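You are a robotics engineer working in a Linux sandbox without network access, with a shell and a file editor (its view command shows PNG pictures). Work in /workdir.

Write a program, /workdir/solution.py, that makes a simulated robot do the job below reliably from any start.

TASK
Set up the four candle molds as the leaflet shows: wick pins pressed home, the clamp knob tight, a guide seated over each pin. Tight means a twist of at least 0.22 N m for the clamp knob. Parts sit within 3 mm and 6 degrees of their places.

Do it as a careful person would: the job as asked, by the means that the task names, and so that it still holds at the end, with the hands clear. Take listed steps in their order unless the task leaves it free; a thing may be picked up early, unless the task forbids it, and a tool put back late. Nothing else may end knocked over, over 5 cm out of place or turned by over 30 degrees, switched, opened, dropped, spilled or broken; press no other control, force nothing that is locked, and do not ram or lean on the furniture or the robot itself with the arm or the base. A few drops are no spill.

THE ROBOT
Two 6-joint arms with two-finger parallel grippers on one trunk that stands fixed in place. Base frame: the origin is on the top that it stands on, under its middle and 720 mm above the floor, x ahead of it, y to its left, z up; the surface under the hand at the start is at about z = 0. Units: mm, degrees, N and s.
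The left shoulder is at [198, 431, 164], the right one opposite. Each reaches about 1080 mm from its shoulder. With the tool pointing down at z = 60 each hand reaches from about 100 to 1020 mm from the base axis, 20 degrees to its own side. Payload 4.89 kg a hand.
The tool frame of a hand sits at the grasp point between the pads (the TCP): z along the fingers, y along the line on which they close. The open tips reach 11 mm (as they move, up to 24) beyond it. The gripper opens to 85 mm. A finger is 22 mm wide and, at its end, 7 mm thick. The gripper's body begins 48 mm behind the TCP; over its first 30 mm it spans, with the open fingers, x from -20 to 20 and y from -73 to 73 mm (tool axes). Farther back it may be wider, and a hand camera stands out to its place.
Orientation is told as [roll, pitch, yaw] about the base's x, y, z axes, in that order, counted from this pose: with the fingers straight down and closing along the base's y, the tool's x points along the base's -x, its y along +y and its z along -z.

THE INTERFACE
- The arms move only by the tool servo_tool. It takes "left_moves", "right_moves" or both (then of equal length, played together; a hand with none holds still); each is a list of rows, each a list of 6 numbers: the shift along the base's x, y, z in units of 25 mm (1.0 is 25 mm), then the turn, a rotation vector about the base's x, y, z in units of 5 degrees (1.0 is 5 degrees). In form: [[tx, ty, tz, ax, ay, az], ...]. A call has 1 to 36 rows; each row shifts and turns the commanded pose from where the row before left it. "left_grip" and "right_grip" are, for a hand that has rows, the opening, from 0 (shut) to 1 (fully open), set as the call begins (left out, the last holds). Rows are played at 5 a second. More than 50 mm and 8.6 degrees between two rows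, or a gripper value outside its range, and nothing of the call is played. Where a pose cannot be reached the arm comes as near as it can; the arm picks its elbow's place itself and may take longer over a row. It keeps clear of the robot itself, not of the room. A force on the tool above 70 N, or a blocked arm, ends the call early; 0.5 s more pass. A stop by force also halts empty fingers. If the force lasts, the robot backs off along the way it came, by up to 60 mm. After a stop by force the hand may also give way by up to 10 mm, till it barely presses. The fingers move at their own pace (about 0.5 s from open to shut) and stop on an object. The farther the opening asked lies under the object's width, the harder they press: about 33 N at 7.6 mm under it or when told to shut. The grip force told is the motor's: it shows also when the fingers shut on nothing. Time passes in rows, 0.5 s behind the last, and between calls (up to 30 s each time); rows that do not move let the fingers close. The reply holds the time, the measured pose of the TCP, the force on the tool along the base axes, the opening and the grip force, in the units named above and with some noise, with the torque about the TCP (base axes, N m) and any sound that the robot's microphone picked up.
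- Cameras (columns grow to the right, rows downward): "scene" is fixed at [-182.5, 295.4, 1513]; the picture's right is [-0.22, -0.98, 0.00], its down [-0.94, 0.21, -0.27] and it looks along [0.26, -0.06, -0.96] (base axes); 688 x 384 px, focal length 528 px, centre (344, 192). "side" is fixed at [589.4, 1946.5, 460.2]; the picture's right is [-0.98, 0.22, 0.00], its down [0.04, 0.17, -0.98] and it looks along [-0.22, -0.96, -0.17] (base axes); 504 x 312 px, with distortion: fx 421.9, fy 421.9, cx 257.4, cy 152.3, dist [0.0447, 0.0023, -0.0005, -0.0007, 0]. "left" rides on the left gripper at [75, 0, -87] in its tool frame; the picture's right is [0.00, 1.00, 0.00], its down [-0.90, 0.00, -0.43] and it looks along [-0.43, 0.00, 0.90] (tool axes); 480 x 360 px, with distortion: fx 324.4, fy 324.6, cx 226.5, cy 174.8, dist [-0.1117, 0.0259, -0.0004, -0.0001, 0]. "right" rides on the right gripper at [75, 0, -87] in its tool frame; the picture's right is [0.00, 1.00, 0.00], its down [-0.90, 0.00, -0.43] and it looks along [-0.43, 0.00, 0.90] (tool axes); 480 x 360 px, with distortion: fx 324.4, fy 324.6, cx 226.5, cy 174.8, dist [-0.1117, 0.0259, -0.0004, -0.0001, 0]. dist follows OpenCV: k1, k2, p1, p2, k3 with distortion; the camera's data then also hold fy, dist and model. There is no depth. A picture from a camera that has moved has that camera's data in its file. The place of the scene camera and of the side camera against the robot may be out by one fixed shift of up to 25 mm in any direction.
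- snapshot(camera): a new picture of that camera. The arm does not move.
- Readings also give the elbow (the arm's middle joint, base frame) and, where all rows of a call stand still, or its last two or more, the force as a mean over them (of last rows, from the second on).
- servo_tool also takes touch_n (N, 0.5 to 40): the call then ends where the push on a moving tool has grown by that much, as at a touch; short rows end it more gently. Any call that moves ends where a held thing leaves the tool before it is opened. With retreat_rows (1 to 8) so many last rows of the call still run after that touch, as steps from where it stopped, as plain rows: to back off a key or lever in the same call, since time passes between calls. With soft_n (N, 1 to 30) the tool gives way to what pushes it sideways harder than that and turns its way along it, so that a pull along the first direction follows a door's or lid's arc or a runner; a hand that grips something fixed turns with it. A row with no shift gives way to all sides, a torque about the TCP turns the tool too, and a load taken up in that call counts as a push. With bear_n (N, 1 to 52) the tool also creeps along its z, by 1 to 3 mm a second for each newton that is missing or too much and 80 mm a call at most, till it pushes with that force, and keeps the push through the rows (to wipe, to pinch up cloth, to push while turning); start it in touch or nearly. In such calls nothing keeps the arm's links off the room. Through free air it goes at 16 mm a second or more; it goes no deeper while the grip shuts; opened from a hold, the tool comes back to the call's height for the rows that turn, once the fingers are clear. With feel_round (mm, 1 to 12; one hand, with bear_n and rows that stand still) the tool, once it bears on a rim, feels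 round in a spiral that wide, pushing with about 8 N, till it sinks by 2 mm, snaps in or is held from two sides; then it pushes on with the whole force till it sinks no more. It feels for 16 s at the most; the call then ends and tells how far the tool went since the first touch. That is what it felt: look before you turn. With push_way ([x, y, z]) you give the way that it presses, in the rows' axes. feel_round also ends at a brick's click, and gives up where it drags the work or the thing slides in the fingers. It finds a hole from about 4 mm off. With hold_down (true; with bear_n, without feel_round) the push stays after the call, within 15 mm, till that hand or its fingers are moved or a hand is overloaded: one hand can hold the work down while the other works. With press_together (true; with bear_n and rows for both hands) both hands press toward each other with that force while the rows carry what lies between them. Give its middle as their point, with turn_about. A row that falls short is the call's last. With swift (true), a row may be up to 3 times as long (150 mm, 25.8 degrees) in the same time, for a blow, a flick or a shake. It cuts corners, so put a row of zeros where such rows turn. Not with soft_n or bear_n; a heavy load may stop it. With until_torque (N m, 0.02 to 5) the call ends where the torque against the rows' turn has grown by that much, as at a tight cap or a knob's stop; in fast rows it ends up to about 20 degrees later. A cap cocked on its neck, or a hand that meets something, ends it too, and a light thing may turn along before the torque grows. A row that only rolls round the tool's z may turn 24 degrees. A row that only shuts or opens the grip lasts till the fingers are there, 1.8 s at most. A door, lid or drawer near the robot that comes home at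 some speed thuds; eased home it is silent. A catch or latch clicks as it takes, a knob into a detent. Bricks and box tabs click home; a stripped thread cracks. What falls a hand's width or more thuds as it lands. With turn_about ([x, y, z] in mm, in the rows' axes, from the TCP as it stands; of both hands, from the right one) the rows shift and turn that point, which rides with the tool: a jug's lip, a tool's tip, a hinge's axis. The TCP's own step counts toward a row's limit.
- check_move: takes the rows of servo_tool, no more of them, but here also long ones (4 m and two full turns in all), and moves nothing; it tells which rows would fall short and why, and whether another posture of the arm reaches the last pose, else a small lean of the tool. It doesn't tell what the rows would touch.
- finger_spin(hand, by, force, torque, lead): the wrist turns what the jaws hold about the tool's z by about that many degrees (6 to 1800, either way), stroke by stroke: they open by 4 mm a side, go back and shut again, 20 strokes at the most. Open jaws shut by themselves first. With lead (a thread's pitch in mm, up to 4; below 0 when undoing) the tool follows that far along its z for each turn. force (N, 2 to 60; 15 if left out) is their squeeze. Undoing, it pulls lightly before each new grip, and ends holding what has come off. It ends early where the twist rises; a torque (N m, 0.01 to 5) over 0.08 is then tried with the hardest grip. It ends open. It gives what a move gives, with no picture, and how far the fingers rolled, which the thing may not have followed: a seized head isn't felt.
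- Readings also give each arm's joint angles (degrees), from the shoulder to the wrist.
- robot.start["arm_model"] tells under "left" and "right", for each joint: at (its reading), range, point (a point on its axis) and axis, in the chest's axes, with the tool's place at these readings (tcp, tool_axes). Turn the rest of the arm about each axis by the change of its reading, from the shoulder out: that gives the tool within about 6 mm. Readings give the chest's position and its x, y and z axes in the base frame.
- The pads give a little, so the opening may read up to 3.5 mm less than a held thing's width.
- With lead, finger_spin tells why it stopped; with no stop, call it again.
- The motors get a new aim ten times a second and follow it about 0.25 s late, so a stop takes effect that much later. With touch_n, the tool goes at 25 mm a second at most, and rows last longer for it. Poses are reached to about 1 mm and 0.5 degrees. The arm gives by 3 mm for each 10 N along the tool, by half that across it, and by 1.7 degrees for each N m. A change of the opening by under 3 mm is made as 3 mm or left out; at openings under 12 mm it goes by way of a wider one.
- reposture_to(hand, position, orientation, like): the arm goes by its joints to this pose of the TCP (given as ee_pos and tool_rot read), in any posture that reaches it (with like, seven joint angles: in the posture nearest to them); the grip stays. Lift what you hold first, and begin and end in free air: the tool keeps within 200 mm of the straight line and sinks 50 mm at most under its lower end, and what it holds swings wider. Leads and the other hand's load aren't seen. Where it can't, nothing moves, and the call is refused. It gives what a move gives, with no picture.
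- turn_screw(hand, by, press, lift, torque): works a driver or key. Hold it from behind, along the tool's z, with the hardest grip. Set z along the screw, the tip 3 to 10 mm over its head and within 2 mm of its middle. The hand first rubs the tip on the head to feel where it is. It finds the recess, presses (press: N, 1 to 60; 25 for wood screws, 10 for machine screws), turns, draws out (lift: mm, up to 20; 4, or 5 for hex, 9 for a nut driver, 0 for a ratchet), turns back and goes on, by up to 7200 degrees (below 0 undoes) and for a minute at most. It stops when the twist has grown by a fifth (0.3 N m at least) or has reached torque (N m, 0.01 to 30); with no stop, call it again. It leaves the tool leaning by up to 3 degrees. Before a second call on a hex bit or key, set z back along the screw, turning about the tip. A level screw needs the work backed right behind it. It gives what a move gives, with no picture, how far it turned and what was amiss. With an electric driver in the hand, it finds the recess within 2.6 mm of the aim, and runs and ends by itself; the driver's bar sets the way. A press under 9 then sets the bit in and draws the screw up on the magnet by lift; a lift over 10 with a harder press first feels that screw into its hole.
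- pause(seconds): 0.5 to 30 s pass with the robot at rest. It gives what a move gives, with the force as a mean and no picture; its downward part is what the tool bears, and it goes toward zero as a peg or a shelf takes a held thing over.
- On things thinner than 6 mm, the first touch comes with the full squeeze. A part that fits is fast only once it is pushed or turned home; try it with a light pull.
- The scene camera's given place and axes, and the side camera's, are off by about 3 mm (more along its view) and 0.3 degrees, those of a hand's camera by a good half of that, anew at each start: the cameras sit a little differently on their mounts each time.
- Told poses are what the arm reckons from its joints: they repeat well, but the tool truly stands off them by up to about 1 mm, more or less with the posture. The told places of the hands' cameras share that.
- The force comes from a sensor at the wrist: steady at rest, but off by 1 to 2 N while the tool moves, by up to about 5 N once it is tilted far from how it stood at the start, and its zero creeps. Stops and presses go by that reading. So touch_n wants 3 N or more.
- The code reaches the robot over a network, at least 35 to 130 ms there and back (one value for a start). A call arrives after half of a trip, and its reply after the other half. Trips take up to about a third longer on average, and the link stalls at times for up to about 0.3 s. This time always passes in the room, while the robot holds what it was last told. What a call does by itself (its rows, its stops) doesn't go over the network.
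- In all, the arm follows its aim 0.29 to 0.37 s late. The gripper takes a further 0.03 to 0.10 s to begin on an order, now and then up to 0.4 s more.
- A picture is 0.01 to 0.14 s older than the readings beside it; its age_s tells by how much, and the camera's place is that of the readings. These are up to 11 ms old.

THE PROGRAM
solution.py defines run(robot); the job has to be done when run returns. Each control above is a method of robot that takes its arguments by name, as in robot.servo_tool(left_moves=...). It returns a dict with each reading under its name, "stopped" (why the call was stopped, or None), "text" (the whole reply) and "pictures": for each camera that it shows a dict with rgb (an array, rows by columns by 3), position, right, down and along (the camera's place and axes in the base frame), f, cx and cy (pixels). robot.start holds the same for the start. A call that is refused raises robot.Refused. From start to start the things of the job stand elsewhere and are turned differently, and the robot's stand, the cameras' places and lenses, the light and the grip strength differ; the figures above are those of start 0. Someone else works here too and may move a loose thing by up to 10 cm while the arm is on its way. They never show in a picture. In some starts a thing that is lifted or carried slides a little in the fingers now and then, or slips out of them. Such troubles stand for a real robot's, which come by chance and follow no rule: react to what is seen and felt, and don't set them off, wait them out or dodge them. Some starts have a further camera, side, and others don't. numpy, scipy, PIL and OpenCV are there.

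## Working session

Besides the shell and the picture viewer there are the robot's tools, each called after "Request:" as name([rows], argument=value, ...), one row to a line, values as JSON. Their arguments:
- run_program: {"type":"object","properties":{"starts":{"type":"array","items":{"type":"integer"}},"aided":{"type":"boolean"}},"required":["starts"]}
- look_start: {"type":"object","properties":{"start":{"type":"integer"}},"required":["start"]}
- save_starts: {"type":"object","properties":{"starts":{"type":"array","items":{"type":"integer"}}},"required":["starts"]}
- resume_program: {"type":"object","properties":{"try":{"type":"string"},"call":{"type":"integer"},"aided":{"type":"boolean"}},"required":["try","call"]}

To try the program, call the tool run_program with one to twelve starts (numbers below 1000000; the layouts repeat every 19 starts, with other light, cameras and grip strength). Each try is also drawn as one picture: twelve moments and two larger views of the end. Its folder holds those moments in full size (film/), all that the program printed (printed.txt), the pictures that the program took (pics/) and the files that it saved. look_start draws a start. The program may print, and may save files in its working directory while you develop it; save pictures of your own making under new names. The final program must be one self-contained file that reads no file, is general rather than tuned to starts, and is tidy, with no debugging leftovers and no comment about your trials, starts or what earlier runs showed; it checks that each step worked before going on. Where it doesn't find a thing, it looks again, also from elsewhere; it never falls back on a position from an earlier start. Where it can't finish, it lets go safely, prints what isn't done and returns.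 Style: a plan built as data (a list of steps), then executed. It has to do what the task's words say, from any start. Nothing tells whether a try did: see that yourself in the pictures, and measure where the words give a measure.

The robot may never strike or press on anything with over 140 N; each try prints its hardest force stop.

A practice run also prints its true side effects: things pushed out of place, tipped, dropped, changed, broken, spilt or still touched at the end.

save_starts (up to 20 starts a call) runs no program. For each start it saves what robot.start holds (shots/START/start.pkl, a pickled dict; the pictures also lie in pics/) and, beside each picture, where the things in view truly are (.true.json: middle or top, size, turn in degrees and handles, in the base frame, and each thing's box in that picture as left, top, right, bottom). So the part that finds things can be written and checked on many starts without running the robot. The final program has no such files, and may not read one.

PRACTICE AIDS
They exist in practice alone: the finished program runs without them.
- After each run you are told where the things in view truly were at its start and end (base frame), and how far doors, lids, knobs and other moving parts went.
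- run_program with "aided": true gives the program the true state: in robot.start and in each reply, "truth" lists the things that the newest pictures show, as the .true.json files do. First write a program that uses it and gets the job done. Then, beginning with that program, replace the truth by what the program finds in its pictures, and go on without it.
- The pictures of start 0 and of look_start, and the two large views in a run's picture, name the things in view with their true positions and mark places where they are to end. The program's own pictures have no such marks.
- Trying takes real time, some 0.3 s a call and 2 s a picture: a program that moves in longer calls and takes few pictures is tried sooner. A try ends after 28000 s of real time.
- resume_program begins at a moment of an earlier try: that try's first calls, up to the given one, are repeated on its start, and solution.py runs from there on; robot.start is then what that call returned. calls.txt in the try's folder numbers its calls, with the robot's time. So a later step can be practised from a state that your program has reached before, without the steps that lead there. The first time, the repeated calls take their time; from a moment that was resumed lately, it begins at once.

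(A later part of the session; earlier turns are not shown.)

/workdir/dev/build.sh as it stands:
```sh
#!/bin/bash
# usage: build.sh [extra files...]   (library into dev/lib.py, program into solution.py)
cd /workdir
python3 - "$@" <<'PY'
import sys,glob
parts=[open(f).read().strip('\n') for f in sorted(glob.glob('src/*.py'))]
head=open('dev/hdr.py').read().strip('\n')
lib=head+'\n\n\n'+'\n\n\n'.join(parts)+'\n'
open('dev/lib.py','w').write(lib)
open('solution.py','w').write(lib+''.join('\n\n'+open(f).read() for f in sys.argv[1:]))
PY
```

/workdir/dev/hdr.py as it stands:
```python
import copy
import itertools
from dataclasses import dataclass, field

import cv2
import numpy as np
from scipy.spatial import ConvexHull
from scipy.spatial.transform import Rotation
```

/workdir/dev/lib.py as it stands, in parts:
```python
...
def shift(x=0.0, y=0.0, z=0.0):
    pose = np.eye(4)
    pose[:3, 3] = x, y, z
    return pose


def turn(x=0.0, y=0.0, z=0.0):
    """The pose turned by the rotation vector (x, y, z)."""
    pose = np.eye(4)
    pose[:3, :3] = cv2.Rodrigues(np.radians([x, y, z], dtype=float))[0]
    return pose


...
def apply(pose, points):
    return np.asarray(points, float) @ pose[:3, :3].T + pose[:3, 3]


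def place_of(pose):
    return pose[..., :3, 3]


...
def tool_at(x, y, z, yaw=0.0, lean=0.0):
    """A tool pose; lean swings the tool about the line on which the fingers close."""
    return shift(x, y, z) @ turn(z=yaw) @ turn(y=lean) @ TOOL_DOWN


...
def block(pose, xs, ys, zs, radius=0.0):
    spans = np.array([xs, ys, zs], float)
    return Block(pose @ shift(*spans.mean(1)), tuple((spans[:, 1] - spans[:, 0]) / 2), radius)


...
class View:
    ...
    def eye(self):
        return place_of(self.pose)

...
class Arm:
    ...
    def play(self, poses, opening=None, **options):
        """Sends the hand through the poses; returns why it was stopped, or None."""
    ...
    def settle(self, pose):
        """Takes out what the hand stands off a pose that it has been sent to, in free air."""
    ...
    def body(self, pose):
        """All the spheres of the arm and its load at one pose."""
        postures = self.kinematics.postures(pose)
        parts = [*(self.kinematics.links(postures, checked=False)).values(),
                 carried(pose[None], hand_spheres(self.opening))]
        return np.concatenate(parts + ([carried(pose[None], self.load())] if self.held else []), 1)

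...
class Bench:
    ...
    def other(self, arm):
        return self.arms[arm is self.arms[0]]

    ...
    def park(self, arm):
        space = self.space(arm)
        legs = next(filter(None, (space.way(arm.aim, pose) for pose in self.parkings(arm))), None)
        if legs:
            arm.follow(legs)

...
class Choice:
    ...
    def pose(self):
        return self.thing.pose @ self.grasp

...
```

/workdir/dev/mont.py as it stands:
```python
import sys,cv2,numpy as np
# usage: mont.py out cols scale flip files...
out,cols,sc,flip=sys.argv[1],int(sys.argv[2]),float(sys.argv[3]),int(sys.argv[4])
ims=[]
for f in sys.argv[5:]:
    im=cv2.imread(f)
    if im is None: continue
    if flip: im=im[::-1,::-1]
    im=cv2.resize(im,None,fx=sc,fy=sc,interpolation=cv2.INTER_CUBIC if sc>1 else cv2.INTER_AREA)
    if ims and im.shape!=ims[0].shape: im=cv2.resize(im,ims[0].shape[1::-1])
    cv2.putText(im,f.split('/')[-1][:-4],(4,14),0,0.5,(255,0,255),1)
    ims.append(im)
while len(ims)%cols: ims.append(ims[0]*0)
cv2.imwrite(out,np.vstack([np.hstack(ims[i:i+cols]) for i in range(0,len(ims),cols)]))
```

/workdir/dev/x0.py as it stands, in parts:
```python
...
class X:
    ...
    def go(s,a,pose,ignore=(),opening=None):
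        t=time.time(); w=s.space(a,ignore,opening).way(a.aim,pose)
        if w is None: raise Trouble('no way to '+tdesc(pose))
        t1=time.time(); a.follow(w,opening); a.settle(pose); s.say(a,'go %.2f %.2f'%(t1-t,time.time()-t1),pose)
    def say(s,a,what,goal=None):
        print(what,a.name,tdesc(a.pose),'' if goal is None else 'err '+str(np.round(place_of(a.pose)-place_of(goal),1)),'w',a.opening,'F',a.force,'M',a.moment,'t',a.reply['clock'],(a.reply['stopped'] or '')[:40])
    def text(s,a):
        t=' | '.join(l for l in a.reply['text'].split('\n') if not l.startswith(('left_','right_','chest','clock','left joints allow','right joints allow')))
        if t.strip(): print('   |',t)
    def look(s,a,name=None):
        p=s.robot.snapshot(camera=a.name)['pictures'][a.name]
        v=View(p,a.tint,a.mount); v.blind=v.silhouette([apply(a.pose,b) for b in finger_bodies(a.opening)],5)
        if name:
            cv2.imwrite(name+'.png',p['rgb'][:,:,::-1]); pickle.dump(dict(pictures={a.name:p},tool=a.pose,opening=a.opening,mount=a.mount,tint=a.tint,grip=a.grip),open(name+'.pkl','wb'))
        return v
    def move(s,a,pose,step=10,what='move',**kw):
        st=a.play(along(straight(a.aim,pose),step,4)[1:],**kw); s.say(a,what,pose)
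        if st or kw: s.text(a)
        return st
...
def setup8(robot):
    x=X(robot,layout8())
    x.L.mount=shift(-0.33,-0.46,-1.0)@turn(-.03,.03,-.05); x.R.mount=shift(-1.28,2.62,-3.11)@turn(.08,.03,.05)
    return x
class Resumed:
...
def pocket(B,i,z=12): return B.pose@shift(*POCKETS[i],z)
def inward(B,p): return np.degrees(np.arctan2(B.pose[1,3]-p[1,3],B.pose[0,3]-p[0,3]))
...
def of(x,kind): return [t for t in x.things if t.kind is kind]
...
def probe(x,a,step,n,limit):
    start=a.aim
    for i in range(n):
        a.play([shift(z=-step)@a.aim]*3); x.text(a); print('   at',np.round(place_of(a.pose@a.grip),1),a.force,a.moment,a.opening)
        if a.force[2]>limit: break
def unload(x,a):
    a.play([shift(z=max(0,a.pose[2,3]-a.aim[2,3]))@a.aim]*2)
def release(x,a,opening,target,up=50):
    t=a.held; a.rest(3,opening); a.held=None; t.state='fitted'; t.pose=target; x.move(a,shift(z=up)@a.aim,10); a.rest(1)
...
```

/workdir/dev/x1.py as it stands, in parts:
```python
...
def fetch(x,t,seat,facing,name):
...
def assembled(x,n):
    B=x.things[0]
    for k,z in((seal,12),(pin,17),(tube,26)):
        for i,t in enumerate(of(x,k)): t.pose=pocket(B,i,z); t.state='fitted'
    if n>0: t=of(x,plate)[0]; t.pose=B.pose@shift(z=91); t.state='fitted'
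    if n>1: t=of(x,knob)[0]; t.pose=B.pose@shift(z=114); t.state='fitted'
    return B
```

```bash
cd /workdir; head -32 runs/018_start8/printed.txt | cut -c1-130
```

```text
move right (361.80 0.00 145.90 | -0.10 0.00 28.50) err [-0.1  0.1 -0.4] w 51.3 F [ 0.8 -1.  -0.2] M [ 0.14  0.09 -0.02] t 870.6 
open right (361.80 0.00 145.80 | -0.10 0.00 28.40)  w 51.3 F [ 0.89 -0.95 -0.12] M [ 0.17  0.1  -0.02] t 871.7 
closed right (361.80 -0.10 146.00 | -0.10 0.00 28.30)  w 34.3 F [ 1.05 -1.31  0.34] M [ 0.5   0.43 -0.16] t 873.3 
23.1 [-0.14 -0.12  0.53] [ 1.2  -1.02 -0.07] 34.3 
17.5 [0.03 0.07 0.52] [ 1.38 -1.39  0.03] 34.3 
11.4 [0.1  0.11 0.5 ] [ 1.41 -1.34  0.42] 34.3 
5.6 [0.2  0.04 0.54] [ 1.2  -1.34  0.46] 34.8 
-0.5 [ 0.29 -0.13  0.78] [ 1.47 -1.27  0.24] 34.8 
-6.3 [ 0.19 -0.13  0.71] [ 1.18 -1.42  0.17] 35.6 
-12.5 [ 0.25 -0.15  0.51] [ 1.03 -1.28  0.26] 36.5 
-18.6 [ 0.11 -0.01  0.5 ] [ 0.83 -0.63 -0.15] 37.3 
-24.6 [ 0.09 -0.19  0.55] [ 0.87 -1.22  0.18] 37.5 
-30.9 [-0.35  0.23  0.37] [ 1.11 -0.1  -0.13] 38.1 
-37.1 [ 0.16 -0.12  0.33] [ 1.21 -1.04  0.23] 37.5 
-43.3 [-0.26  0.17  0.2 ] [ 1.09 -0.62  0.2 ] 37.3 
-49.3 [ 0.09 -0.16  0.28] [ 0.9  -0.56  0.45] 36.5 
-55.5 [ 0.24 -0.17  0.07] [ 1.11 -0.69  0.38] 35.6 
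-61.0 [-0.25  0.33  0.3 ] [ 1.25 -0.59  0.34] 34.3 
-66.2 [-0.1  -0.22  0.65] [ 1.72 -1.05  0.57] 35.1 
-72.8 [ 0.03 -0.2   0.45] [ 1.45 -0.34  0.16] 36.5 
-78.7 [-0.04 -0.31  0.57] [ 1.58 -0.58  0.09] 36.7 
-84.5 [-0.01  0.37  0.5 ] [ 1.78 -0.3  -0.04] 37.5 
-90.9 [-0.18 -0.33  0.37] [ 1.11 -2.25  0.36] 38.1 
-96.8 [-0.01  0.25  0.21] [ 1.66 -0.35 -0.02] 38.1 
-103.3 [-0.02 -0.28  0.06] [ 1.11 -0.7   0.05] 37.3 
-109.4 [-0.07 -0.31  0.11] [ 1.45 -0.48  0.27] 36.7 
-115.4 [0.   0.21 0.09] [ 1.45 -0.5   0.39] 35.9 
-121.5 [-0.07  0.34  0.1 ] [ 1.52 -0.65  0.41] 34.8 
-126.2 [-0.34 -0.27  0.73] [4.   1.77 0.11] 34.8 
-132.4 [-0.25 -0.02  0.54] [ 3.27 -0.74 -0.15] 35.9 
   | right hand out of reach, approached as far as the arm can: row 1 (row 1: joint 6 at its end (1 is at the shoulder); short by 
-135.0 [-0.06 -0.03  0.73] [-0.2  1.6 -0.1] 36.5 
```

```bash
cd /workdir; cat > dev/e7.py <<'EOF'
def run(robot):
    robot=Resumed(robot,8)
    x=setup8(robot); L,R=x.L,x.R
    B=assembled(x,2); a=R
    x.move(a,shift(z=60)@a.aim)
    for i,t in enumerate(of(x,guide)[:2]):
        tg=pocket(B,i,92.5)@turn(z=(135,45)[i%2]); a,goal=fetch(x,t,tg,inward(B,tg)+180,f'guide{i}')
        x.go(a,shift(z=62)@goal); x.look(a,f'g{i}_over')
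        x.move(a,shift(z=40)@goal,5); a.settle(shift(z=40)@goal); x.look(a,f'g{i}_over2')
        if i==1: x.move(a,shift(2,0,0)@a.aim); 
        x.move(a,shift(z=-4)@a.aim)
        probe(x,a,3,17,8); x.look(a,f'g{i}_in')
        if i==1:
            unload(x,a); a.play([a.aim]*10,bear_n=8,feel_round=4); x.say(a,'felt'); x.text(a); print(place_of(a.pose@a.grip)); a.aim=a.pose
            a.play([shift(z=2)@a.aim]*2); x.say(a,'up 2')
        else: unload(x,a)
        release(x,a,70,tg,70); x.look(a,f'g{i}_done')
EOF
dev/build.sh dev/x0.py dev/x1.py dev/e7.py
```

```text
(no output)
```

Request:
resume_program(try="017_start8", call=349)

```text
start 8: the program ran to its end; ended at 980 s after 71 calls; force stops 0; side effects: none; picture: runs/019_start8/film.png
truly, at the start (base frame, mm): mold base middle [362.0, 0.0, 62.0], turned 179.0 degrees; rubber seal middle [106.0, 160.0, 12.0], turned 137.0 degrees; mold tube middle [274.0, 140.0, 38.0], turned -97.0 degrees; pin guide middle [330.0, -295.0, 10.0], turned 137.0 degrees; rubber seal middle [180.0, 41.0, 12.0], turned 116.0 degrees; mold tube middle [398.0, 179.0, 38.0], turned -91.0 degrees; pin guide middle [312.0, -167.0, 10.0], turned -117.0 degrees; rubber seal middle [179.0, 282.0, 12.0], turned -110.0 degrees; mold tube middle [314.0, 273.0, 38.0], turned 155.0 degrees; pin guide middle [201.0, -46.0, 10.0], turned 168.0 degrees; rubber seal middle [201.0, 435.0, 12.0], turned -98.0 degrees; mold tube middle [362.0, 442.0, 38.0], turned 97.0 degrees; pin guide middle [381.0, -214.0, 10.0], turned 142.0 degrees; clamp plate middle [265.0, -448.0, 12.0], turned 23.0 degrees; wick pin middle [142.0, -126.0, 63.0], turned -73.0 degrees; wick pin middle [154.0, -164.0, 63.0], turned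 -73.0 degrees
truly, at the end (base frame, mm): mold base middle [362.0, 0.0, 62.0], turned 179.0 degrees; rubber seal middle [319.0, -41.0, 23.0], turned -94.0 degrees; mold tube middle [319.0, -41.0, 63.0], turned -1.0 degrees; pin guide middle [320.0, -41.0, 103.0], turned -46.0 degrees; rubber seal middle [321.0, 43.0, 23.0], turned -162.0 degrees; mold tube middle [403.0, -44.0, 63.0], turned -62.0 degrees; pin guide middle [403.0, -44.0, 103.0], turned 45.0 degrees; rubber seal middle [404.0, -43.0, 23.0], turned -81.0 degrees; mold tube middle [406.0, 41.0, 63.0], turned -120.0 degrees; pin guide middle [201.0, -46.0, 10.0], turned 168.0 degrees; rubber seal middle [406.0, 41.0, 23.0], turned 122.0 degrees; mold tube middle [321.0, 43.0, 63.0], turned 118.0 degrees; pin guide middle [381.0, -214.0, 10.0], turned 142.0 degrees; clamp plate middle [362.0, 0.0, 101.0], turned 89.0 degrees; wick pin middle [321.0, 43.0, 74.0], turned 129.0 degrees; wick pin middle [319.0, -41.0, 75.0], turned -121.0 degrees
7 -0.73  4.04] [ 0.07  0.13 -0.02] 55.9
   at [319.9 -40.6  93.9] [-1.54 -2.04 10.74] [0.15 0.26 0.  ] 55.9
move right (319.40 -41.30 189.90 | -0.50 0.00 44.20) err [-0.1  0.   0.1] w 69.9 F [ 0.9 -0.5 -0.6] M [ 0.08  0.12 -0.01] t 919.4 
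hover guide1 right (312.50 -166.80 67.10 | 0.00 0.10 -26.80)  w 79.9 F [ 1.28 -0.51 -0.06] M [0.09 0.14 0.  ] t 925.8 
  fit (311.73 -167.44 0.00 | 0.00 0.00 -116.61) 0.97 1.0
  fit (311.86 -167.46 0.00 | 0.00 0.00 -116.68) 0.9 1.0
  grip (0.28 0.11 25.40 | -179.90 0.00 -90.12) 55.9 27.4
  in hand (-0.11 -0.38 25.40 | -179.90 0.00 -90.13) 0.88 0.68 [ 0.75 -0.68 -0.6 ]
move right (402.80 -43.60 158.00 | 0.20 0.40 133.30) err [-0.3 -0.1  0.1] w 55.9 F [ 1.2 -0.6  0. ] M [ 0.09  0.16 -0.01] t 946.9 
move right (404.90 -43.60 158.20 | 0.20 0.30 133.30) err [-0.2 -0.1  0.3] w 55.9 F [ 0.8 -0.9 -0.1] M [0.14 0.1  0.  ] t 948.0 
move right (405.00 -43.70 153.90 | 0.20 0.40 133.30) err [-0.1 -0.2  0. ] w 55.9 F [ 0.8 -0.6 -0.1] M [0.08 0.1  0.02] t 948.9 
   at [405.3 -43.4 125.4] [ 0.99 -0.88 -0.02] [0.11 0.1  0.  ] 55.9
   at [405.3 -43.6 122.5] [ 1.21 -0.71 -0.13] [0.12 0.14 0.  ] 55.9
   at [405.1 -43.5 119.6] [ 1.01 -0.48 -0.04] [0.05 0.15 0.  ] 55.9
   at [405.1 -43.5 116. ] [ 1.08 -0.59 -0.28] [0.1  0.18 0.  ] 55.9
   at [405.  -43.5 113.3] [ 1.14 -0.48 -0.01] [ 0.09  0.15 -0.01] 55.9
   at [405.2 -43.5 110.2] [ 1.12 -0.3  -0.02] [0.07 0.17 0.  ] 55.9
   at [405.1 -43.3 107.9] [ 0.89 -0.55  0.03] [0.1  0.16 0.  ] 55.9
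   at [405.  -43.4 105.2] [ 0.91 -0.25 -0.18] [ 0.08  0.13 -0.01] 55.9
   at [405.1 -43.3 101.9] [ 0.8  -0.36 -0.01] [ 0.09  0.15 -0.01] 55.9
   at [404.7 -43.3  99. ] [-0.41 -0.88  1.15] [0.08 0.17 0.01] 55.9
   at [404.6 -43.5  98.5] [-5.15 -2.55  7.74] [0.1  0.14 0.03] 55.9
   at [404.1 -43.7  94. ] [-3.29 -1.55  2.82] [0.12 0.16 0.  ] 55.9
   at [404.2 -43.6  93.9] [-5.08 -2.83 10.34] [0.22 0.14 0.01] 55.9
felt right (402.00 -43.90 119.50 | -0.60 0.20 134.60)  w 55.9 F [-0.22 -0.08  7.56] M [0.06 0.14 0.  ] t 973.5 stopped in row 10 (right hand): it sank 
   | the right tool went since the first touch: [-2.1, 0.1, 0.2] | stopped in row 10 (right hand): it sank and bears again, or is held from two sides; the commanded pose is now the measured one
[402.44 -43.43  94.11]
up 2 right (401.90 -43.50 121.70 | -0.60 0.20 134.70)  w 55.9 F [ 1.1 -0.6 -0.6] M [ 0.1   0.13 -0.02] t 974.7 
move right (401.70 -43.80 192.00 | -0.60 0.20 134.70) err [-0.3  0.1  0.5] w 69.9 F [ 1.  -0.6 -0.1] M [0.08 0.12 0.  ] t 978.6
```

```bash
cd /workdir; d=runs/019_start8; sed -n 7,22p $d/printed.txt | cut -c1-90; python3 dev/mont.py dev/a.png 3 1 0 $d/guide0_lift.png $d/g0_over.png $d/g0_over2.png $d/g0_in.png $d/g0_done.png runs/017_start8/spin2.png
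```

```text
move right (319.40 -41.30 158.40 | -0.20 0.40 44.20) err [-0.1  0.   0. ] w 55.9 F [ 1.1 -
move right (319.60 -41.20 154.20 | -0.20 0.40 44.20) err [ 0.1  0.1 -0.2] w 55.9 F [ 0.9 -
   at [319.4 -41.4 125.3] [ 0.93 -0.83  0.11] [0.11 0.1  0.02] 55.9
   at [319.3 -41.5 122.2] [ 0.98 -0.74  0.16] [0.1  0.11 0.  ] 55.9
   at [319.5 -41.6 120.3] [ 1.19 -0.48  0.17] [0.07 0.16 0.  ] 55.9
   at [319.5 -41.4 117.2] [ 1.31 -0.49  0.28] [ 0.07  0.14 -0.01] 55.9
   at [319.4 -41.5 114. ] [ 0.97 -0.62  0.24] [0.11 0.11 0.01] 55.9
   at [319.7 -41.4 110.9] [ 1.12 -0.6   0.08] [ 0.09  0.12 -0.01] 55.9
   at [319.5 -41.4 107.9] [ 1.07 -0.79  0.06] [0.13 0.14 0.  ] 55.9
   at [319.4 -41.3 104.8] [ 1.29 -0.33  0.27] [ 0.06  0.11 -0.01] 55.9
   at [319.4 -41.5 101.6] [ 1.14 -0.38 -0.11] [0.03 0.14 0.  ] 55.9
   at [319.4 -41.3  98.9] [ 0.99 -0.58  0.03] [0.09 0.09 0.  ] 55.9
   at [319.4 -41.2  95.5] [0.34 0.11 0.51] [0.12 0.2  0.01] 55.9
   at [319.6 -41.   94. ] [-0.27 -0.73  4.04] [ 0.07  0.13 -0.02] 55.9
   at [319.9 -40.6  93.9] [-1.54 -2.04 10.74] [0.15 0.26 0.  ] 55.9
move right (319.40 -41.30 189.90 | -0.50 0.00 44.20) err [-0.1  0.   0.1] w 69.9 F [ 0.9 -
```

View /workdir/dev/a.png

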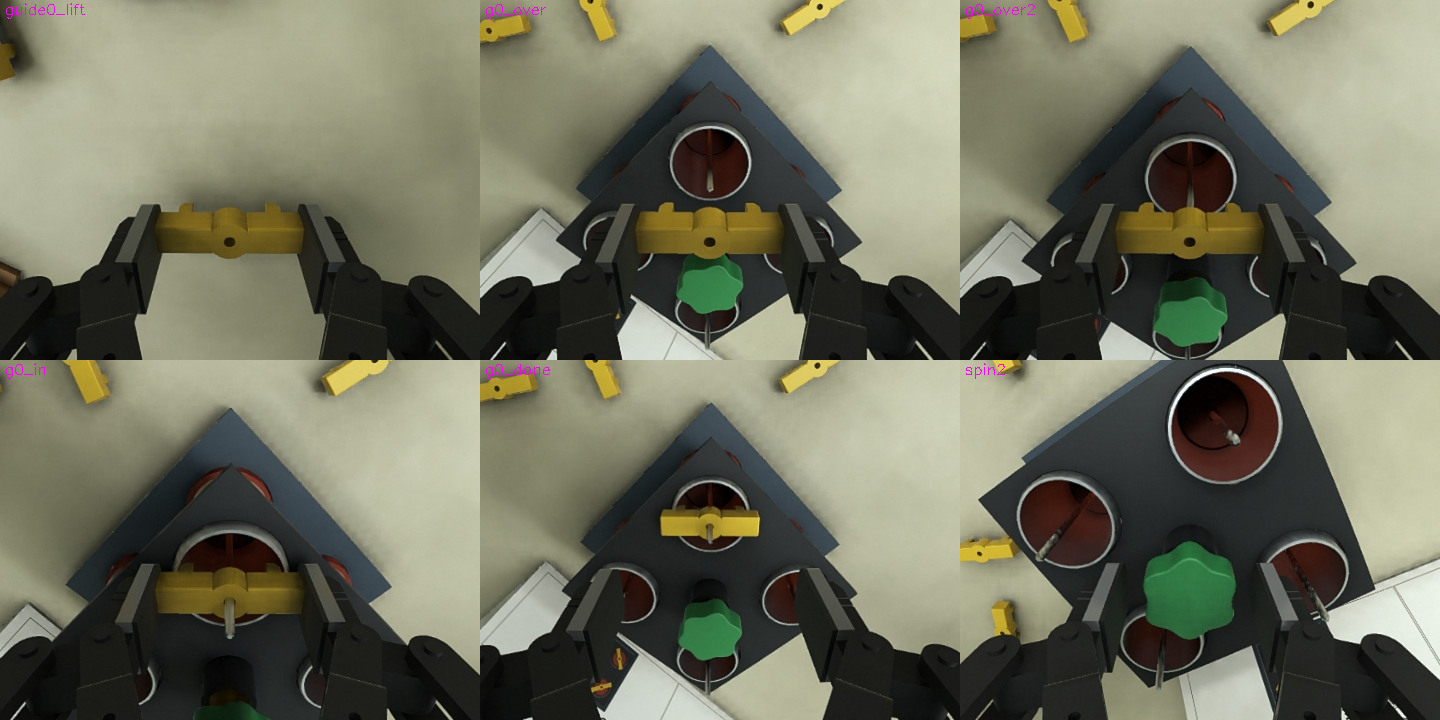

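```bash
cd /workdir
cat > dev/e8.py <<'EOF'
def seeing(x,y,z,yaw,lean):
    t=tool_at(0,0,0,yaw,lean); return shift(*(np.array([x,y,z])-apply(t,(75.4,0,-87.5))))@t
VIEWS=[(400,400,520,0,25),(300,170,480,0,42),(290,470,480,90,0),(420,150,420,-45,45),(330,620,420,35,45),(230,60,450,90,10)]
def run(robot):
    b=Bench(robot); out=[]
    R=b.arms[1]; body=R.body(R.pose)[0]; wall=min(-590,(body[:,1]-body[:,3]).min()-20); print('wall',wall)
    b.fixtures=[block(np.eye(4),(640,900),(-2000,2000),(0,135)),block(np.eye(4),(790,900),(-2000,2000),(0,1500)),block(shift(557,0,0)@turn(y=36),(0,30),(-900,900),(0,330)),block(np.eye(4),(-900,900),(-2000,wall),(0,1500))]
    for a,s in zip(b.arms,(1,-1)):
        b.park(b.other(a))
        for i,(x,y,z,yaw,lean) in enumerate(VIEWS):
            try: b.go(a,seeing(x,s*y,z,s*yaw,lean),85)
            except Trouble as e: print(a.name,i,e); continue
            r=robot.snapshot(camera=a.name); p=r['pictures'][a.name]; o=b.other(a)
            out.append(dict(i=i,name=a.name,picture=p,tint=a.tint,tool=a.pose,own=a.body(a.pose)[0],other=o.body(o.pose)[0],truth=r.get('truth')))
    print(a.reply['clock'])
    pickle.dump(out,open('survey.pkl','wb'))
EOF
dev/build.sh dev/x0.py dev/e8.py
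```

```text
(no output)
```

Request:
run_program(starts=[0,1,2,3,4,5,6,7,8,9], aided=true)

```text
start 0: the program ran to its end; ended at 76 s after 29 calls; force stops 0; side effects: none; picture: runs/020_start0/film.png
truly, at the start (base frame, mm): mold base middle [285.0, 202.0, 62.0], turned -94.0 degrees; rubber seal middle [171.0, 609.0, 12.0], turned 1.0 degrees; mold tube middle [414.0, 521.0, 38.0], turned -76.0 degrees; pin guide middle [131.0, -51.0, 10.0], turned -67.0 degrees; rubber seal middle [89.0, 270.0, 12.0], turned -82.0 degrees; mold tube middle [445.0, 294.0, 38.0], turned 20.0 degrees; pin guide middle [121.0, 187.0, 10.0], turned 112.0 degrees; rubber seal middle [198.0, 406.0, 12.0], turned -24.0 degrees; mold tube middle [319.0, 424.0, 38.0], turned 88.0 degrees; pin guide middle [477.0, -160.0, 10.0], turned 85.0 degrees; rubber seal middle [306.0, 672.0, 12.0], turned -4.0 degrees; mold tube middle [164.0, 510.0, 38.0], turned 118.0 degrees; pin guide middle [455.0, 146.0, 10.0], turned 56.0 degrees; clamp plate middle [101.0, -197.0, 12.0], turned 9.0 degrees; wick pin middle [285.0, 8.0, 63.0], turned -90.0 degrees; wick pin middle [285.0, -32.0, 63.0], turned -90.0 degrees
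truly, at the end (base frame, mm): mold base middle [285.0, 202.0, 62.0], turned -94.0 degrees; rubber seal middle [171.0, 609.0, 12.0], turned 1.0 degrees; mold tube middle [414.0, 521.0, 38.0], turned -76.0 degrees; pin guide middle [131.0, -51.0, 10.0], turned -67.0 degrees; rubber seal middle [89.0, 270.0, 12.0], turned -82.0 degrees; mold tube middle [445.0, 294.0, 38.0], turned 20.0 degrees; pin guide middle [121.0, 187.0, 10.0], turned 112.0 degrees; rubber seal middle [198.0, 406.0, 12.0], turned -24.0 degrees; mold tube middle [319.0, 424.0, 38.0], turned 88.0 degrees; pin guide middle [477.0, -160.0, 10.0], turned 85.0 degrees; rubber seal middle [306.0, 672.0, 12.0], turned -4.0 degrees; mold tube middle [164.0, 510.0, 38.0], turned 118.0 degrees; pin guide middle [455.0, 146.0, 10.0], turned 56.0 degrees; clamp plate middle [101.0, -197.0, 12.0], turned 9.0 degrees; wick pin middle [285.0, 8.0, 63.0], turned -90.0 degrees; wick pin middle [285.0, -32.0, 63.0], turned -90.0 degrees
wall -590
right 2 the right arm finds no clear way
right 4 the right arm finds no clear way
76.4

start 1: the program ran to its end; ended at 69 s after 28 calls; force stops 0; side effects: none; picture: runs/020_start1/film.png
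truly, at the start (base frame, mm): mold base middle [393.0, -41.0, 62.0], turned -71.0 degrees; rubber seal middle [497.0, 318.0, 12.0], turned -162.0 degrees; mold tube middle [178.0, 41.0, 38.0], turned 72.0 degrees; pin guide middle [474.0, -252.0, 10.0], turned 150.0 degrees; rubber seal middle [316.0, 163.0, 12.0], turned -102.0 degrees; mold tube middle [72.0, 133.0, 38.0], turned -57.0 degrees; pin guide middle [495.0, -320.0, 10.0], turned 84.0 degrees; mold tube middle [296.0, 251.0, 38.0], turned 123.0 degrees; pin guide middle [350.0, -225.0, 10.0], turned 28.0 degrees; rubber seal middle [217.0, 348.0, 12.0], turned 15.0 degrees; mold tube middle [273.0, 505.0, 38.0], turned -100.0 degrees; pin guide middle [90.0, -100.0, 10.0], turned 38.0 degrees; clamp plate middle [263.0, -395.0, 12.0], turned -65.0 degrees; clamp knob middle [186.0, -38.0, 13.0], turned 124.0 degrees; leaflet middle [654.0, -2.0, 133.0], turned -90.0 degrees
truly, at the end (base frame, mm): mold base middle [393.0, -41.0, 62.0], turned -71.0 degrees; rubber seal middle [497.0, 318.0, 12.0], turned -162.0 degrees; mold tube middle [178.0, 41.0, 38.0], turned 72.0 degrees; pin guide middle [474.0, -252.0, 10.0], turned 150.0 degrees; rubber seal middle [316.0, 163.0, 12.0], turned -102.0 degrees; mold tube middle [72.0, 133.0, 38.0], turned -57.0 degrees; pin guide middle [495.0, -320.0, 10.0], turned 84.0 degrees; rubber seal middle [92.0, 286.0, 12.0], turned 107.0 degrees; mold tube middle [296.0, 251.0, 38.0], turned 123.0 degrees; pin guide middle [350.0, -225.0, 10.0], turned 28.0 degrees; rubber seal middle [217.0, 348.0, 12.0], turned 15.0 degrees; mold tube middle [273.0, 505.0, 38.0], turned -100.0 degrees; pin guide middle [90.0, -100.0, 10.0], turned 38.0 degrees; clamp plate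 middle [263.0, -395.0, 12.0], turned -65.0 degrees; wick pin middle [213.0, -128.0, 63.0], turned -85.0 degrees; wick pin middle [217.0, -168.0, 63.0], turned -85.0 degrees
wall -590
right 2 the right arm finds no clear way
right 4 the right arm finds no clear way
68.8

start 2: the program ran to its end; ended at 69 s after 27 calls; force stops 0; side effects: none; picture: runs/020_start2/film.png
truly, at the start (base frame, mm): mold base middle [309.0, 125.0, 62.0], turned 90.0 degrees; rubber seal middle [435.0, 478.0, 12.0], turned 169.0 degrees; mold tube middle [196.0, 316.0, 38.0], turned -34.0 degrees; pin guide middle [143.0, -32.0, 10.0], turned 156.0 degrees; rubber seal middle [391.0, 294.0, 12.0], turned -28.0 degrees; mold tube middle [231.0, 451.0, 38.0], turned 82.0 degrees; pin guide middle [427.0, -178.0, 10.0], turned 10.0 degrees; rubber seal middle [80.0, 184.0, 12.0], turned -12.0 degrees; mold tube middle [326.0, 526.0, 38.0], turned 175.0 degrees; pin guide middle [179.0, 135.0, 10.0], turned -65.0 degrees; rubber seal middle [198.0, 542.0, 12.0], turned 149.0 degrees; mold tube middle [291.0, 258.0, 38.0], turned -87.0 degrees; pin guide middle [182.0, -193.0, 10.0], turned -143.0 degrees; clamp plate middle [417.0, -336.0, 12.0], turned -174.0 degrees; wick pin middle [261.0, -63.0, 63.0], turned -69.0 degrees; wick pin middle [275.0, -100.0, 63.0], turned -69.0 degrees
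truly, at the end (base frame, mm): mold base middle [309.0, 125.0, 62.0], turned 90.0 degrees; rubber seal middle [435.0, 478.0, 12.0], turned 169.0 degrees; mold tube middle [196.0, 316.0, 38.0], turned -34.0 degrees; pin guide middle [143.0, -32.0, 10.0], turned 156.0 degrees; rubber seal middle [391.0, 294.0, 12.0], turned -28.0 degrees; mold tube middle [231.0, 451.0, 38.0], turned 82.0 degrees; pin guide middle [427.0, -178.0, 10.0], turned 10.0 degrees; rubber seal middle [80.0, 184.0, 12.0], turned -12.0 degrees; mold tube middle [326.0, 526.0, 38.0], turned 175.0 degrees; pin guide middle [179.0, 135.0, 10.0], turned -65.0 degrees; rubber seal middle [198.0, 542.0, 12.0], turned 149.0 degrees; mold tube middle [291.0, 258.0, 38.0], turned -87.0 degrees; pin guide middle [182.0, -193.0, 10.0], turned -143.0 degrees; clamp plate middle [417.0, -336.0, 12.0], turned -174.0 degrees; wick pin middle [261.0, -63.0, 63.0], turned -69.0 degrees; wick pin middle [275.0, -100.0, 63.0], turned -69.0 degrees
wall -590
right 2 the right arm finds no clear way
right 4 the right arm finds no clear way
69.2

start 3: the program ran to its end; ended at 74 s after 30 calls; force stops 0; side effects: none; picture: runs/020_start3/film.png
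truly, at the start (base frame, mm): mold base middle [275.0, 107.0, 62.0], turned -87.0 degrees; rubber seal middle [451.0, 367.0, 12.0], turned 92.0 degrees; mold tube middle [416.0, 261.0, 38.0], turned -87.0 degrees; pin guide middle [147.0, -36.0, 10.0], turned -120.0 degrees; rubber seal middle [62.0, 192.0, 12.0], turned 93.0 degrees; mold tube middle [316.0, 485.0, 38.0], turned -101.0 degrees; pin guide middle [526.0, -287.0, 10.0], turned 5.0 degrees; rubber seal middle [5.0, 290.0, 12.0], turned 124.0 degrees; mold tube middle [262.0, 377.0, 38.0], turned 17.0 degrees; pin guide middle [405.0, -41.0, 10.0], turned -157.0 degrees; rubber seal middle [530.0, 429.0, 12.0], turned -67.0 degrees; mold tube middle [256.0, 260.0, 38.0], turned 2.0 degrees; pin guide middle [426.0, 153.0, 10.0], turned -142.0 degrees; clamp plate middle [254.0, -344.0, 12.0], turned 1.0 degrees; wick pin middle [308.0, -72.0, 63.0], turned -99.0 degrees; wick pin middle [301.0, -111.0, 63.0], turned -99.0 degrees
truly, at the end (base frame, mm): mold base middle [275.0, 107.0, 62.0], turned -87.0 degrees; rubber seal middle [451.0, 367.0, 12.0], turned 92.0 degrees; mold tube middle [416.0, 261.0, 38.0], turned -87.0 degrees; pin guide middle [147.0, -36.0, 10.0], turned -120.0 degrees; rubber seal middle [62.0, 192.0, 12.0], turned 93.0 degrees; mold tube middle [316.0, 485.0, 38.0], turned -101.0 degrees; pin guide middle [526.0, -287.0, 10.0], turned 5.0 degrees; rubber seal middle [5.0, 290.0, 12.0], turned 124.0 degrees; mold tube middle [262.0, 377.0, 38.0], turned 17.0 degrees; pin guide middle [405.0, -41.0, 10.0], turned -157.0 degrees; rubber seal middle [530.0, 429.0, 12.0], turned -67.0 degrees; mold tube middle [256.0, 260.0, 38.0], turned 2.0 degrees; pin guide middle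 [426.0, 153.0, 10.0], turned -142.0 degrees; clamp plate middle [254.0, -344.0, 12.0], turned 1.0 degrees; wick pin middle [308.0, -72.0, 63.0], turned -99.0 degrees; wick pin middle [301.0, -111.0, 63.0], turned -99.0 degrees
wall -590
right 2 the right arm finds no clear way
right 4 the right arm finds no clear way
73.4

start 4: the program ran to its end; ended at 72 s after 25 calls; force stops 0; side effects: none; picture: runs/020_start4/film.png
truly, at the start (base frame, mm): mold base middle [275.0, 200.0, 62.0], turned -90.0 degrees; rubber seal middle [180.0, 477.0, 12.0], turned 155.0 degrees; mold tube middle [132.0, 228.0, 38.0], turned -64.0 degrees; pin guide middle [328.0, 3.0, 10.0], turned -164.0 degrees; rubber seal middle [207.0, 370.0, 12.0], turned 58.0 degrees; mold tube middle [314.0, 371.0, 38.0], turned 85.0 degrees; pin guide middle [80.0, 135.0, 10.0], turned 79.0 degrees; rubber seal middle [387.0, 650.0, 12.0], turned -150.0 degrees; mold tube middle [412.0, 279.0, 38.0], turned -68.0 degrees; pin guide middle [328.0, -98.0, 10.0], turned -27.0 degrees; rubber seal middle [307.0, 520.0, 12.0], turned -159.0 degrees; mold tube middle [411.0, 384.0, 38.0], turned -153.0 degrees; pin guide middle [536.0, -25.0, 10.0], turned 127.0 degrees; clamp plate middle [216.0, -254.0, 12.0], turned -85.0 degrees; wick pin middle [228.0, 64.0, 63.0], turned -100.0 degrees; wick pin middle [222.0, 24.0, 63.0], turned -100.0 degrees
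truly, at the end (base frame, mm): mold base middle [275.0, 200.0, 62.0], turned -90.0 degrees; rubber seal middle [180.0, 477.0, 12.0], turned 155.0 degrees; mold tube middle [132.0, 228.0, 38.0], turned -64.0 degrees; pin guide middle [328.0, 3.0, 10.0], turned -164.0 degrees; rubber seal middle [207.0, 370.0, 12.0], turned 58.0 degrees; mold tube middle [314.0, 371.0, 38.0], turned 85.0 degrees; pin guide middle [80.0, 135.0, 10.0], turned 79.0 degrees; rubber seal middle [387.0, 650.0, 12.0], turned -150.0 degrees; mold tube middle [412.0, 279.0, 38.0], turned -68.0 degrees; pin guide middle [328.0, -98.0, 10.0], turned -27.0 degrees; rubber seal middle [307.0, 520.0, 12.0], turned -159.0 degrees; mold tube middle [411.0, 384.0, 38.0], turned -153.0 degrees; pin guide middle [536.0, -25.0, 10.0], turned 127.0 degrees; clamp plate middle [216.0, -254.0, 12.0], turned -85.0 degrees; wick pin middle [228.0, 64.0, 63.0], turned -100.0 degrees; wick pin middle [222.0, 24.0, 63.0], turned -100.0 degrees
wall -590
right 2 the right arm finds no clear way
right 4 the right arm finds no clear way
71.5

start 5: the program ran to its end; ended at 76 s after 31 calls; force stops 0; side effects: none; picture: runs/020_start5/film.png
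truly, at the start (base frame, mm): mold base middle [275.0, 200.0, 62.0], turned -90.0 degrees; rubber seal middle [402.0, 52.0, 12.0], turned -120.0 degrees; mold tube middle [121.0, 306.0, 38.0], turned -112.0 degrees; pin guide middle [29.0, 90.0, 10.0], turned -131.0 degrees; rubber seal middle [182.0, 427.0, 12.0], turned 16.0 degrees; mold tube middle [445.0, 486.0, 38.0], turned -28.0 degrees; pin guide middle [426.0, 187.0, 10.0], turned 35.0 degrees; rubber seal middle [272.0, 578.0, 12.0], turned 46.0 degrees; mold tube middle [410.0, 638.0, 38.0], turned 16.0 degrees; pin guide middle [201.0, 348.0, 10.0], turned -22.0 degrees; rubber seal middle [143.0, 513.0, 12.0], turned -16.0 degrees; mold tube middle [303.0, 438.0, 38.0], turned -121.0 degrees; pin guide middle [471.0, -113.0, 10.0], turned -76.0 degrees; clamp plate middle [98.0, -216.0, 12.0], turned -178.0 degrees; wick pin middle [257.0, 57.0, 63.0], turned -67.0 degrees; wick pin middle [272.0, 20.0, 63.0], turned -67.0 degrees
truly, at the end (base frame, mm): mold base middle [275.0, 200.0, 62.0], turned -90.0 degrees; rubber seal middle [402.0, 52.0, 12.0], turned -120.0 degrees; mold tube middle [121.0, 306.0, 38.0], turned -112.0 degrees; pin guide middle [29.0, 90.0, 10.0], turned -131.0 degrees; rubber seal middle [182.0, 427.0, 12.0], turned 16.0 degrees; mold tube middle [445.0, 486.0, 38.0], turned -28.0 degrees; pin guide middle [426.0, 187.0, 10.0], turned 35.0 degrees; rubber seal middle [272.0, 578.0, 12.0], turned 46.0 degrees; mold tube middle [410.0, 638.0, 38.0], turned 16.0 degrees; pin guide middle [201.0, 348.0, 10.0], turned -22.0 degrees; rubber seal middle [143.0, 513.0, 12.0], turned -16.0 degrees; mold tube middle [303.0, 438.0, 38.0], turned -121.0 degrees; pin guide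 middle [471.0, -113.0, 10.0], turned -76.0 degrees; clamp plate middle [98.0, -216.0, 12.0], turned -178.0 degrees; wick pin middle [257.0, 57.0, 63.0], turned -67.0 degrees; wick pin middle [272.0, 20.0, 63.0], turned -67.0 degrees
wall -590
right 2 the right arm finds no clear way
right 4 the right arm finds no clear way
76.4

start 6: the program ran to its end; ended at 75 s after 31 calls; force stops 0; side effects: none; picture: runs/020_start6/film.png
truly, at the start (base frame, mm): mold base middle [270.0, 192.0, 62.0], turned -83.0 degrees; rubber seal middle [90.0, 233.0, 12.0], turned 50.0 degrees; mold tube middle [320.0, 455.0, 38.0], turned 9.0 degrees; pin guide middle [70.0, 92.0, 10.0], turned 116.0 degrees; rubber seal middle [340.0, 612.0, 12.0], turned -115.0 degrees; mold tube middle [446.0, 195.0, 38.0], turned -117.0 degrees; pin guide middle [382.0, 23.0, 10.0], turned 100.0 degrees; rubber seal middle [296.0, 365.0, 12.0], turned 86.0 degrees; mold tube middle [430.0, 524.0, 38.0], turned 150.0 degrees; pin guide middle [213.0, 362.0, 10.0], turned -48.0 degrees; rubber seal middle [233.0, 518.0, 12.0], turned -70.0 degrees; mold tube middle [83.0, 550.0, 38.0], turned -42.0 degrees; pin guide middle [436.0, -10.0, 10.0], turned 53.0 degrees; clamp plate middle [403.0, -256.0, 12.0], turned -17.0 degrees; clamp knob middle [436.0, 63.0, 13.0], turned -58.0 degrees; pillar candle middle [690.0, -300.0, 60.0], turned -90.0 degrees
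truly, at the end (base frame, mm): mold base middle [270.0, 192.0, 62.0], turned -83.0 degrees; rubber seal middle [90.0, 233.0, 12.0], turned 50.0 degrees; mold tube middle [320.0, 455.0, 38.0], turned 9.0 degrees; pin guide middle [70.0, 92.0, 10.0], turned 116.0 degrees; rubber seal middle [340.0, 612.0, 12.0], turned -115.0 degrees; mold tube middle [446.0, 195.0, 38.0], turned -117.0 degrees; pin guide middle [382.0, 23.0, 10.0], turned 100.0 degrees; rubber seal middle [296.0, 365.0, 12.0], turned 86.0 degrees; mold tube middle [430.0, 524.0, 38.0], turned 150.0 degrees; pin guide middle [213.0, 362.0, 10.0], turned -48.0 degrees; rubber seal middle [233.0, 518.0, 12.0], turned -70.0 degrees; mold tube middle [83.0, 550.0, 38.0], turned -42.0 degrees; pin guide middle [436.0, -10.0, 10.0], turned 53.0 degrees; clamp plate middle [403.0, -256.0, 12.0], turned -17.0 degrees; wick pin middle [187.0, 23.0, 63.0], turned -54.0 degrees; wick pin middle [210.0, -10.0, 63.0], turned -54.0 degrees
wall -590
right 2 the right arm finds no clear way
right 4 the right arm finds no clear way
74.5

start 7: the program ran to its end; ended at 74 s after 27 calls; force stops 0; side effects: none; picture: runs/020_start7/film.png
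truly, at the start (base frame, mm): mold base middle [217.0, 222.0, 62.0], turned 6.0 degrees; rubber seal middle [386.0, 134.0, 12.0], turned 132.0 degrees; mold tube middle [424.0, 313.0, 38.0], turned -179.0 degrees; pin guide middle [103.0, 38.0, 10.0], turned 15.0 degrees; rubber seal middle [202.0, 389.0, 12.0], turned -106.0 degrees; mold tube middle [212.0, 484.0, 38.0], turned 134.0 degrees; pin guide middle [426.0, 63.0, 10.0], turned 167.0 degrees; rubber seal middle [451.0, 433.0, 12.0], turned 17.0 degrees; mold tube middle [179.0, 681.0, 38.0], turned -170.0 degrees; pin guide middle [310.0, 72.0, 10.0], turned -68.0 degrees; rubber seal middle [334.0, 406.0, 12.0], turned 70.0 degrees; mold tube middle [400.0, 574.0, 38.0], turned -123.0 degrees; pin guide middle [367.0, -182.0, 10.0], turned -112.0 degrees; clamp plate middle [98.0, -207.0, 12.0], turned -18.0 degrees; wick pin middle [211.0, -64.0, 63.0], turned -90.0 degrees; clamp knob middle [30.0, 115.0, 13.0], turned 158.0 degrees
truly, at the end (base frame, mm): mold base middle [217.0, 222.0, 62.0], turned 6.0 degrees; rubber seal middle [386.0, 134.0, 12.0], turned 132.0 degrees; mold tube middle [424.0, 313.0, 38.0], turned -179.0 degrees; pin guide middle [103.0, 38.0, 10.0], turned 15.0 degrees; rubber seal middle [202.0, 389.0, 12.0], turned -106.0 degrees; mold tube middle [212.0, 484.0, 38.0], turned 134.0 degrees; pin guide middle [426.0, 63.0, 10.0], turned 167.0 degrees; rubber seal middle [451.0, 433.0, 12.0], turned 17.0 degrees; mold tube middle [179.0, 681.0, 38.0], turned -170.0 degrees; pin guide middle [310.0, 72.0, 10.0], turned -68.0 degrees; rubber seal middle [334.0, 406.0, 12.0], turned 70.0 degrees; mold tube middle [400.0, 574.0, 38.0], turned -123.0 degrees; pin guide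 middle [367.0, -182.0, 10.0], turned -112.0 degrees; clamp plate middle [98.0, -207.0, 12.0], turned -18.0 degrees; wick pin middle [212.0, 56.0, 63.0], turned -90.0 degrees; wick pin middle [211.0, 16.0, 63.0], turned -90.0 degrees
wall -590
right 2 the right arm finds no clear way
right 4 the right arm finds no clear way
73.9

start 8: the program ran to its end; ended at 71 s after 29 calls; force stops 0; side effects: none; picture: runs/020_start8/film.png
truly, at the start (base frame, mm): mold base middle [362.0, 0.0, 62.0], turned 179.0 degrees; rubber seal middle [106.0, 160.0, 12.0], turned 137.0 degrees; mold tube middle [274.0, 140.0, 38.0], turned -97.0 degrees; pin guide middle [330.0, -295.0, 10.0], turned 137.0 degrees; rubber seal middle [180.0, 41.0, 12.0], turned 116.0 degrees; mold tube middle [398.0, 179.0, 38.0], turned -91.0 degrees; pin guide middle [312.0, -167.0, 10.0], turned -117.0 degrees; rubber seal middle [179.0, 282.0, 12.0], turned -110.0 degrees; mold tube middle [314.0, 273.0, 38.0], turned 155.0 degrees; pin guide middle [201.0, -46.0, 10.0], turned 168.0 degrees; rubber seal middle [201.0, 435.0, 12.0], turned -98.0 degrees; mold tube middle [362.0, 442.0, 38.0], turned 97.0 degrees; pin guide middle [381.0, -214.0, 10.0], turned 142.0 degrees; clamp plate middle [265.0, -448.0, 12.0], turned 23.0 degrees; wick pin middle [142.0, -126.0, 63.0], turned -73.0 degrees; wick pin middle [154.0, -164.0, 63.0], turned -73.0 degrees
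truly, at the end (base frame, mm): mold base middle [362.0, 0.0, 62.0], turned 179.0 degrees; rubber seal middle [106.0, 160.0, 12.0], turned 137.0 degrees; mold tube middle [274.0, 140.0, 38.0], turned -97.0 degrees; pin guide middle [330.0, -295.0, 10.0], turned 137.0 degrees; rubber seal middle [180.0, 41.0, 12.0], turned 116.0 degrees; mold tube middle [398.0, 179.0, 38.0], turned -91.0 degrees; pin guide middle [312.0, -167.0, 10.0], turned -117.0 degrees; rubber seal middle [179.0, 282.0, 12.0], turned -110.0 degrees; mold tube middle [314.0, 273.0, 38.0], turned 155.0 degrees; pin guide middle [201.0, -46.0, 10.0], turned 168.0 degrees; rubber seal middle [201.0, 435.0, 12.0], turned -98.0 degrees; mold tube middle [362.0, 442.0, 38.0], turned 97.0 degrees; pin guide middle [381.0, -214.0, 10.0], turned 142.0 degrees; clamp plate middle [265.0, -448.0, 12.0], turned 23.0 degrees; wick pin middle [142.0, -126.0, 63.0], turned -73.0 degrees; wick pin middle [154.0, -164.0, 63.0], turned -73.0 degrees
wall -590
right 2 the right arm finds no clear way
right 4 the right arm finds no clear way
71.0

start 9: the program ran to its end; ended at 70 s after 26 calls; force stops 0; side effects: none; picture: runs/020_start9/film.png
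truly, at the start (base frame, mm): mold base middle [275.0, 200.0, 62.0], turned -90.0 degrees; rubber seal middle [464.0, 94.0, 12.0], turned 83.0 degrees; mold tube middle [116.0, 600.0, 38.0], turned -79.0 degrees; pin guide middle [141.0, -115.0, 10.0], turned -62.0 degrees; rubber seal middle [214.0, 443.0, 12.0], turned -8.0 degrees; mold tube middle [134.0, 255.0, 38.0], turned -95.0 degrees; pin guide middle [72.0, 155.0, 10.0], turned -165.0 degrees; rubber seal middle [342.0, 533.0, 12.0], turned 97.0 degrees; mold tube middle [301.0, 447.0, 38.0], turned -152.0 degrees; pin guide middle [439.0, 285.0, 10.0], turned 174.0 degrees; rubber seal middle [317.0, 684.0, 12.0], turned -116.0 degrees; mold tube middle [415.0, 362.0, 38.0], turned 103.0 degrees; pin guide middle [587.0, -41.0, 10.0], turned -75.0 degrees; clamp plate middle [203.0, -273.0, 12.0], turned 167.0 degrees; wick pin middle [256.0, 55.0, 63.0], turned -79.0 degrees; wick pin middle [263.0, 16.0, 63.0], turned -79.0 degrees
truly, at the end (base frame, mm): mold base middle [275.0, 200.0, 62.0], turned -90.0 degrees; rubber seal middle [464.0, 94.0, 12.0], turned 83.0 degrees; mold tube middle [116.0, 600.0, 38.0], turned -79.0 degrees; pin guide middle [141.0, -115.0, 10.0], turned -62.0 degrees; rubber seal middle [214.0, 443.0, 12.0], turned -8.0 degrees; mold tube middle [134.0, 255.0, 38.0], turned -95.0 degrees; pin guide middle [72.0, 155.0, 10.0], turned -165.0 degrees; rubber seal middle [342.0, 533.0, 12.0], turned 97.0 degrees; mold tube middle [301.0, 447.0, 38.0], turned -152.0 degrees; pin guide middle [439.0, 285.0, 10.0], turned 174.0 degrees; rubber seal middle [317.0, 684.0, 12.0], turned -116.0 degrees; mold tube middle [415.0, 362.0, 38.0], turned 103.0 degrees; pin guide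 middle [587.0, -41.0, 10.0], turned -75.0 degrees; clamp plate middle [203.0, -273.0, 12.0], turned 167.0 degrees; wick pin middle [256.0, 55.0, 63.0], turned -79.0 degrees; wick pin middle [263.0, 16.0, 63.0], turned -79.0 degrees
wall -590
right 2 the right arm finds no clear way
right 4 the right arm finds no clear way
69.4
```

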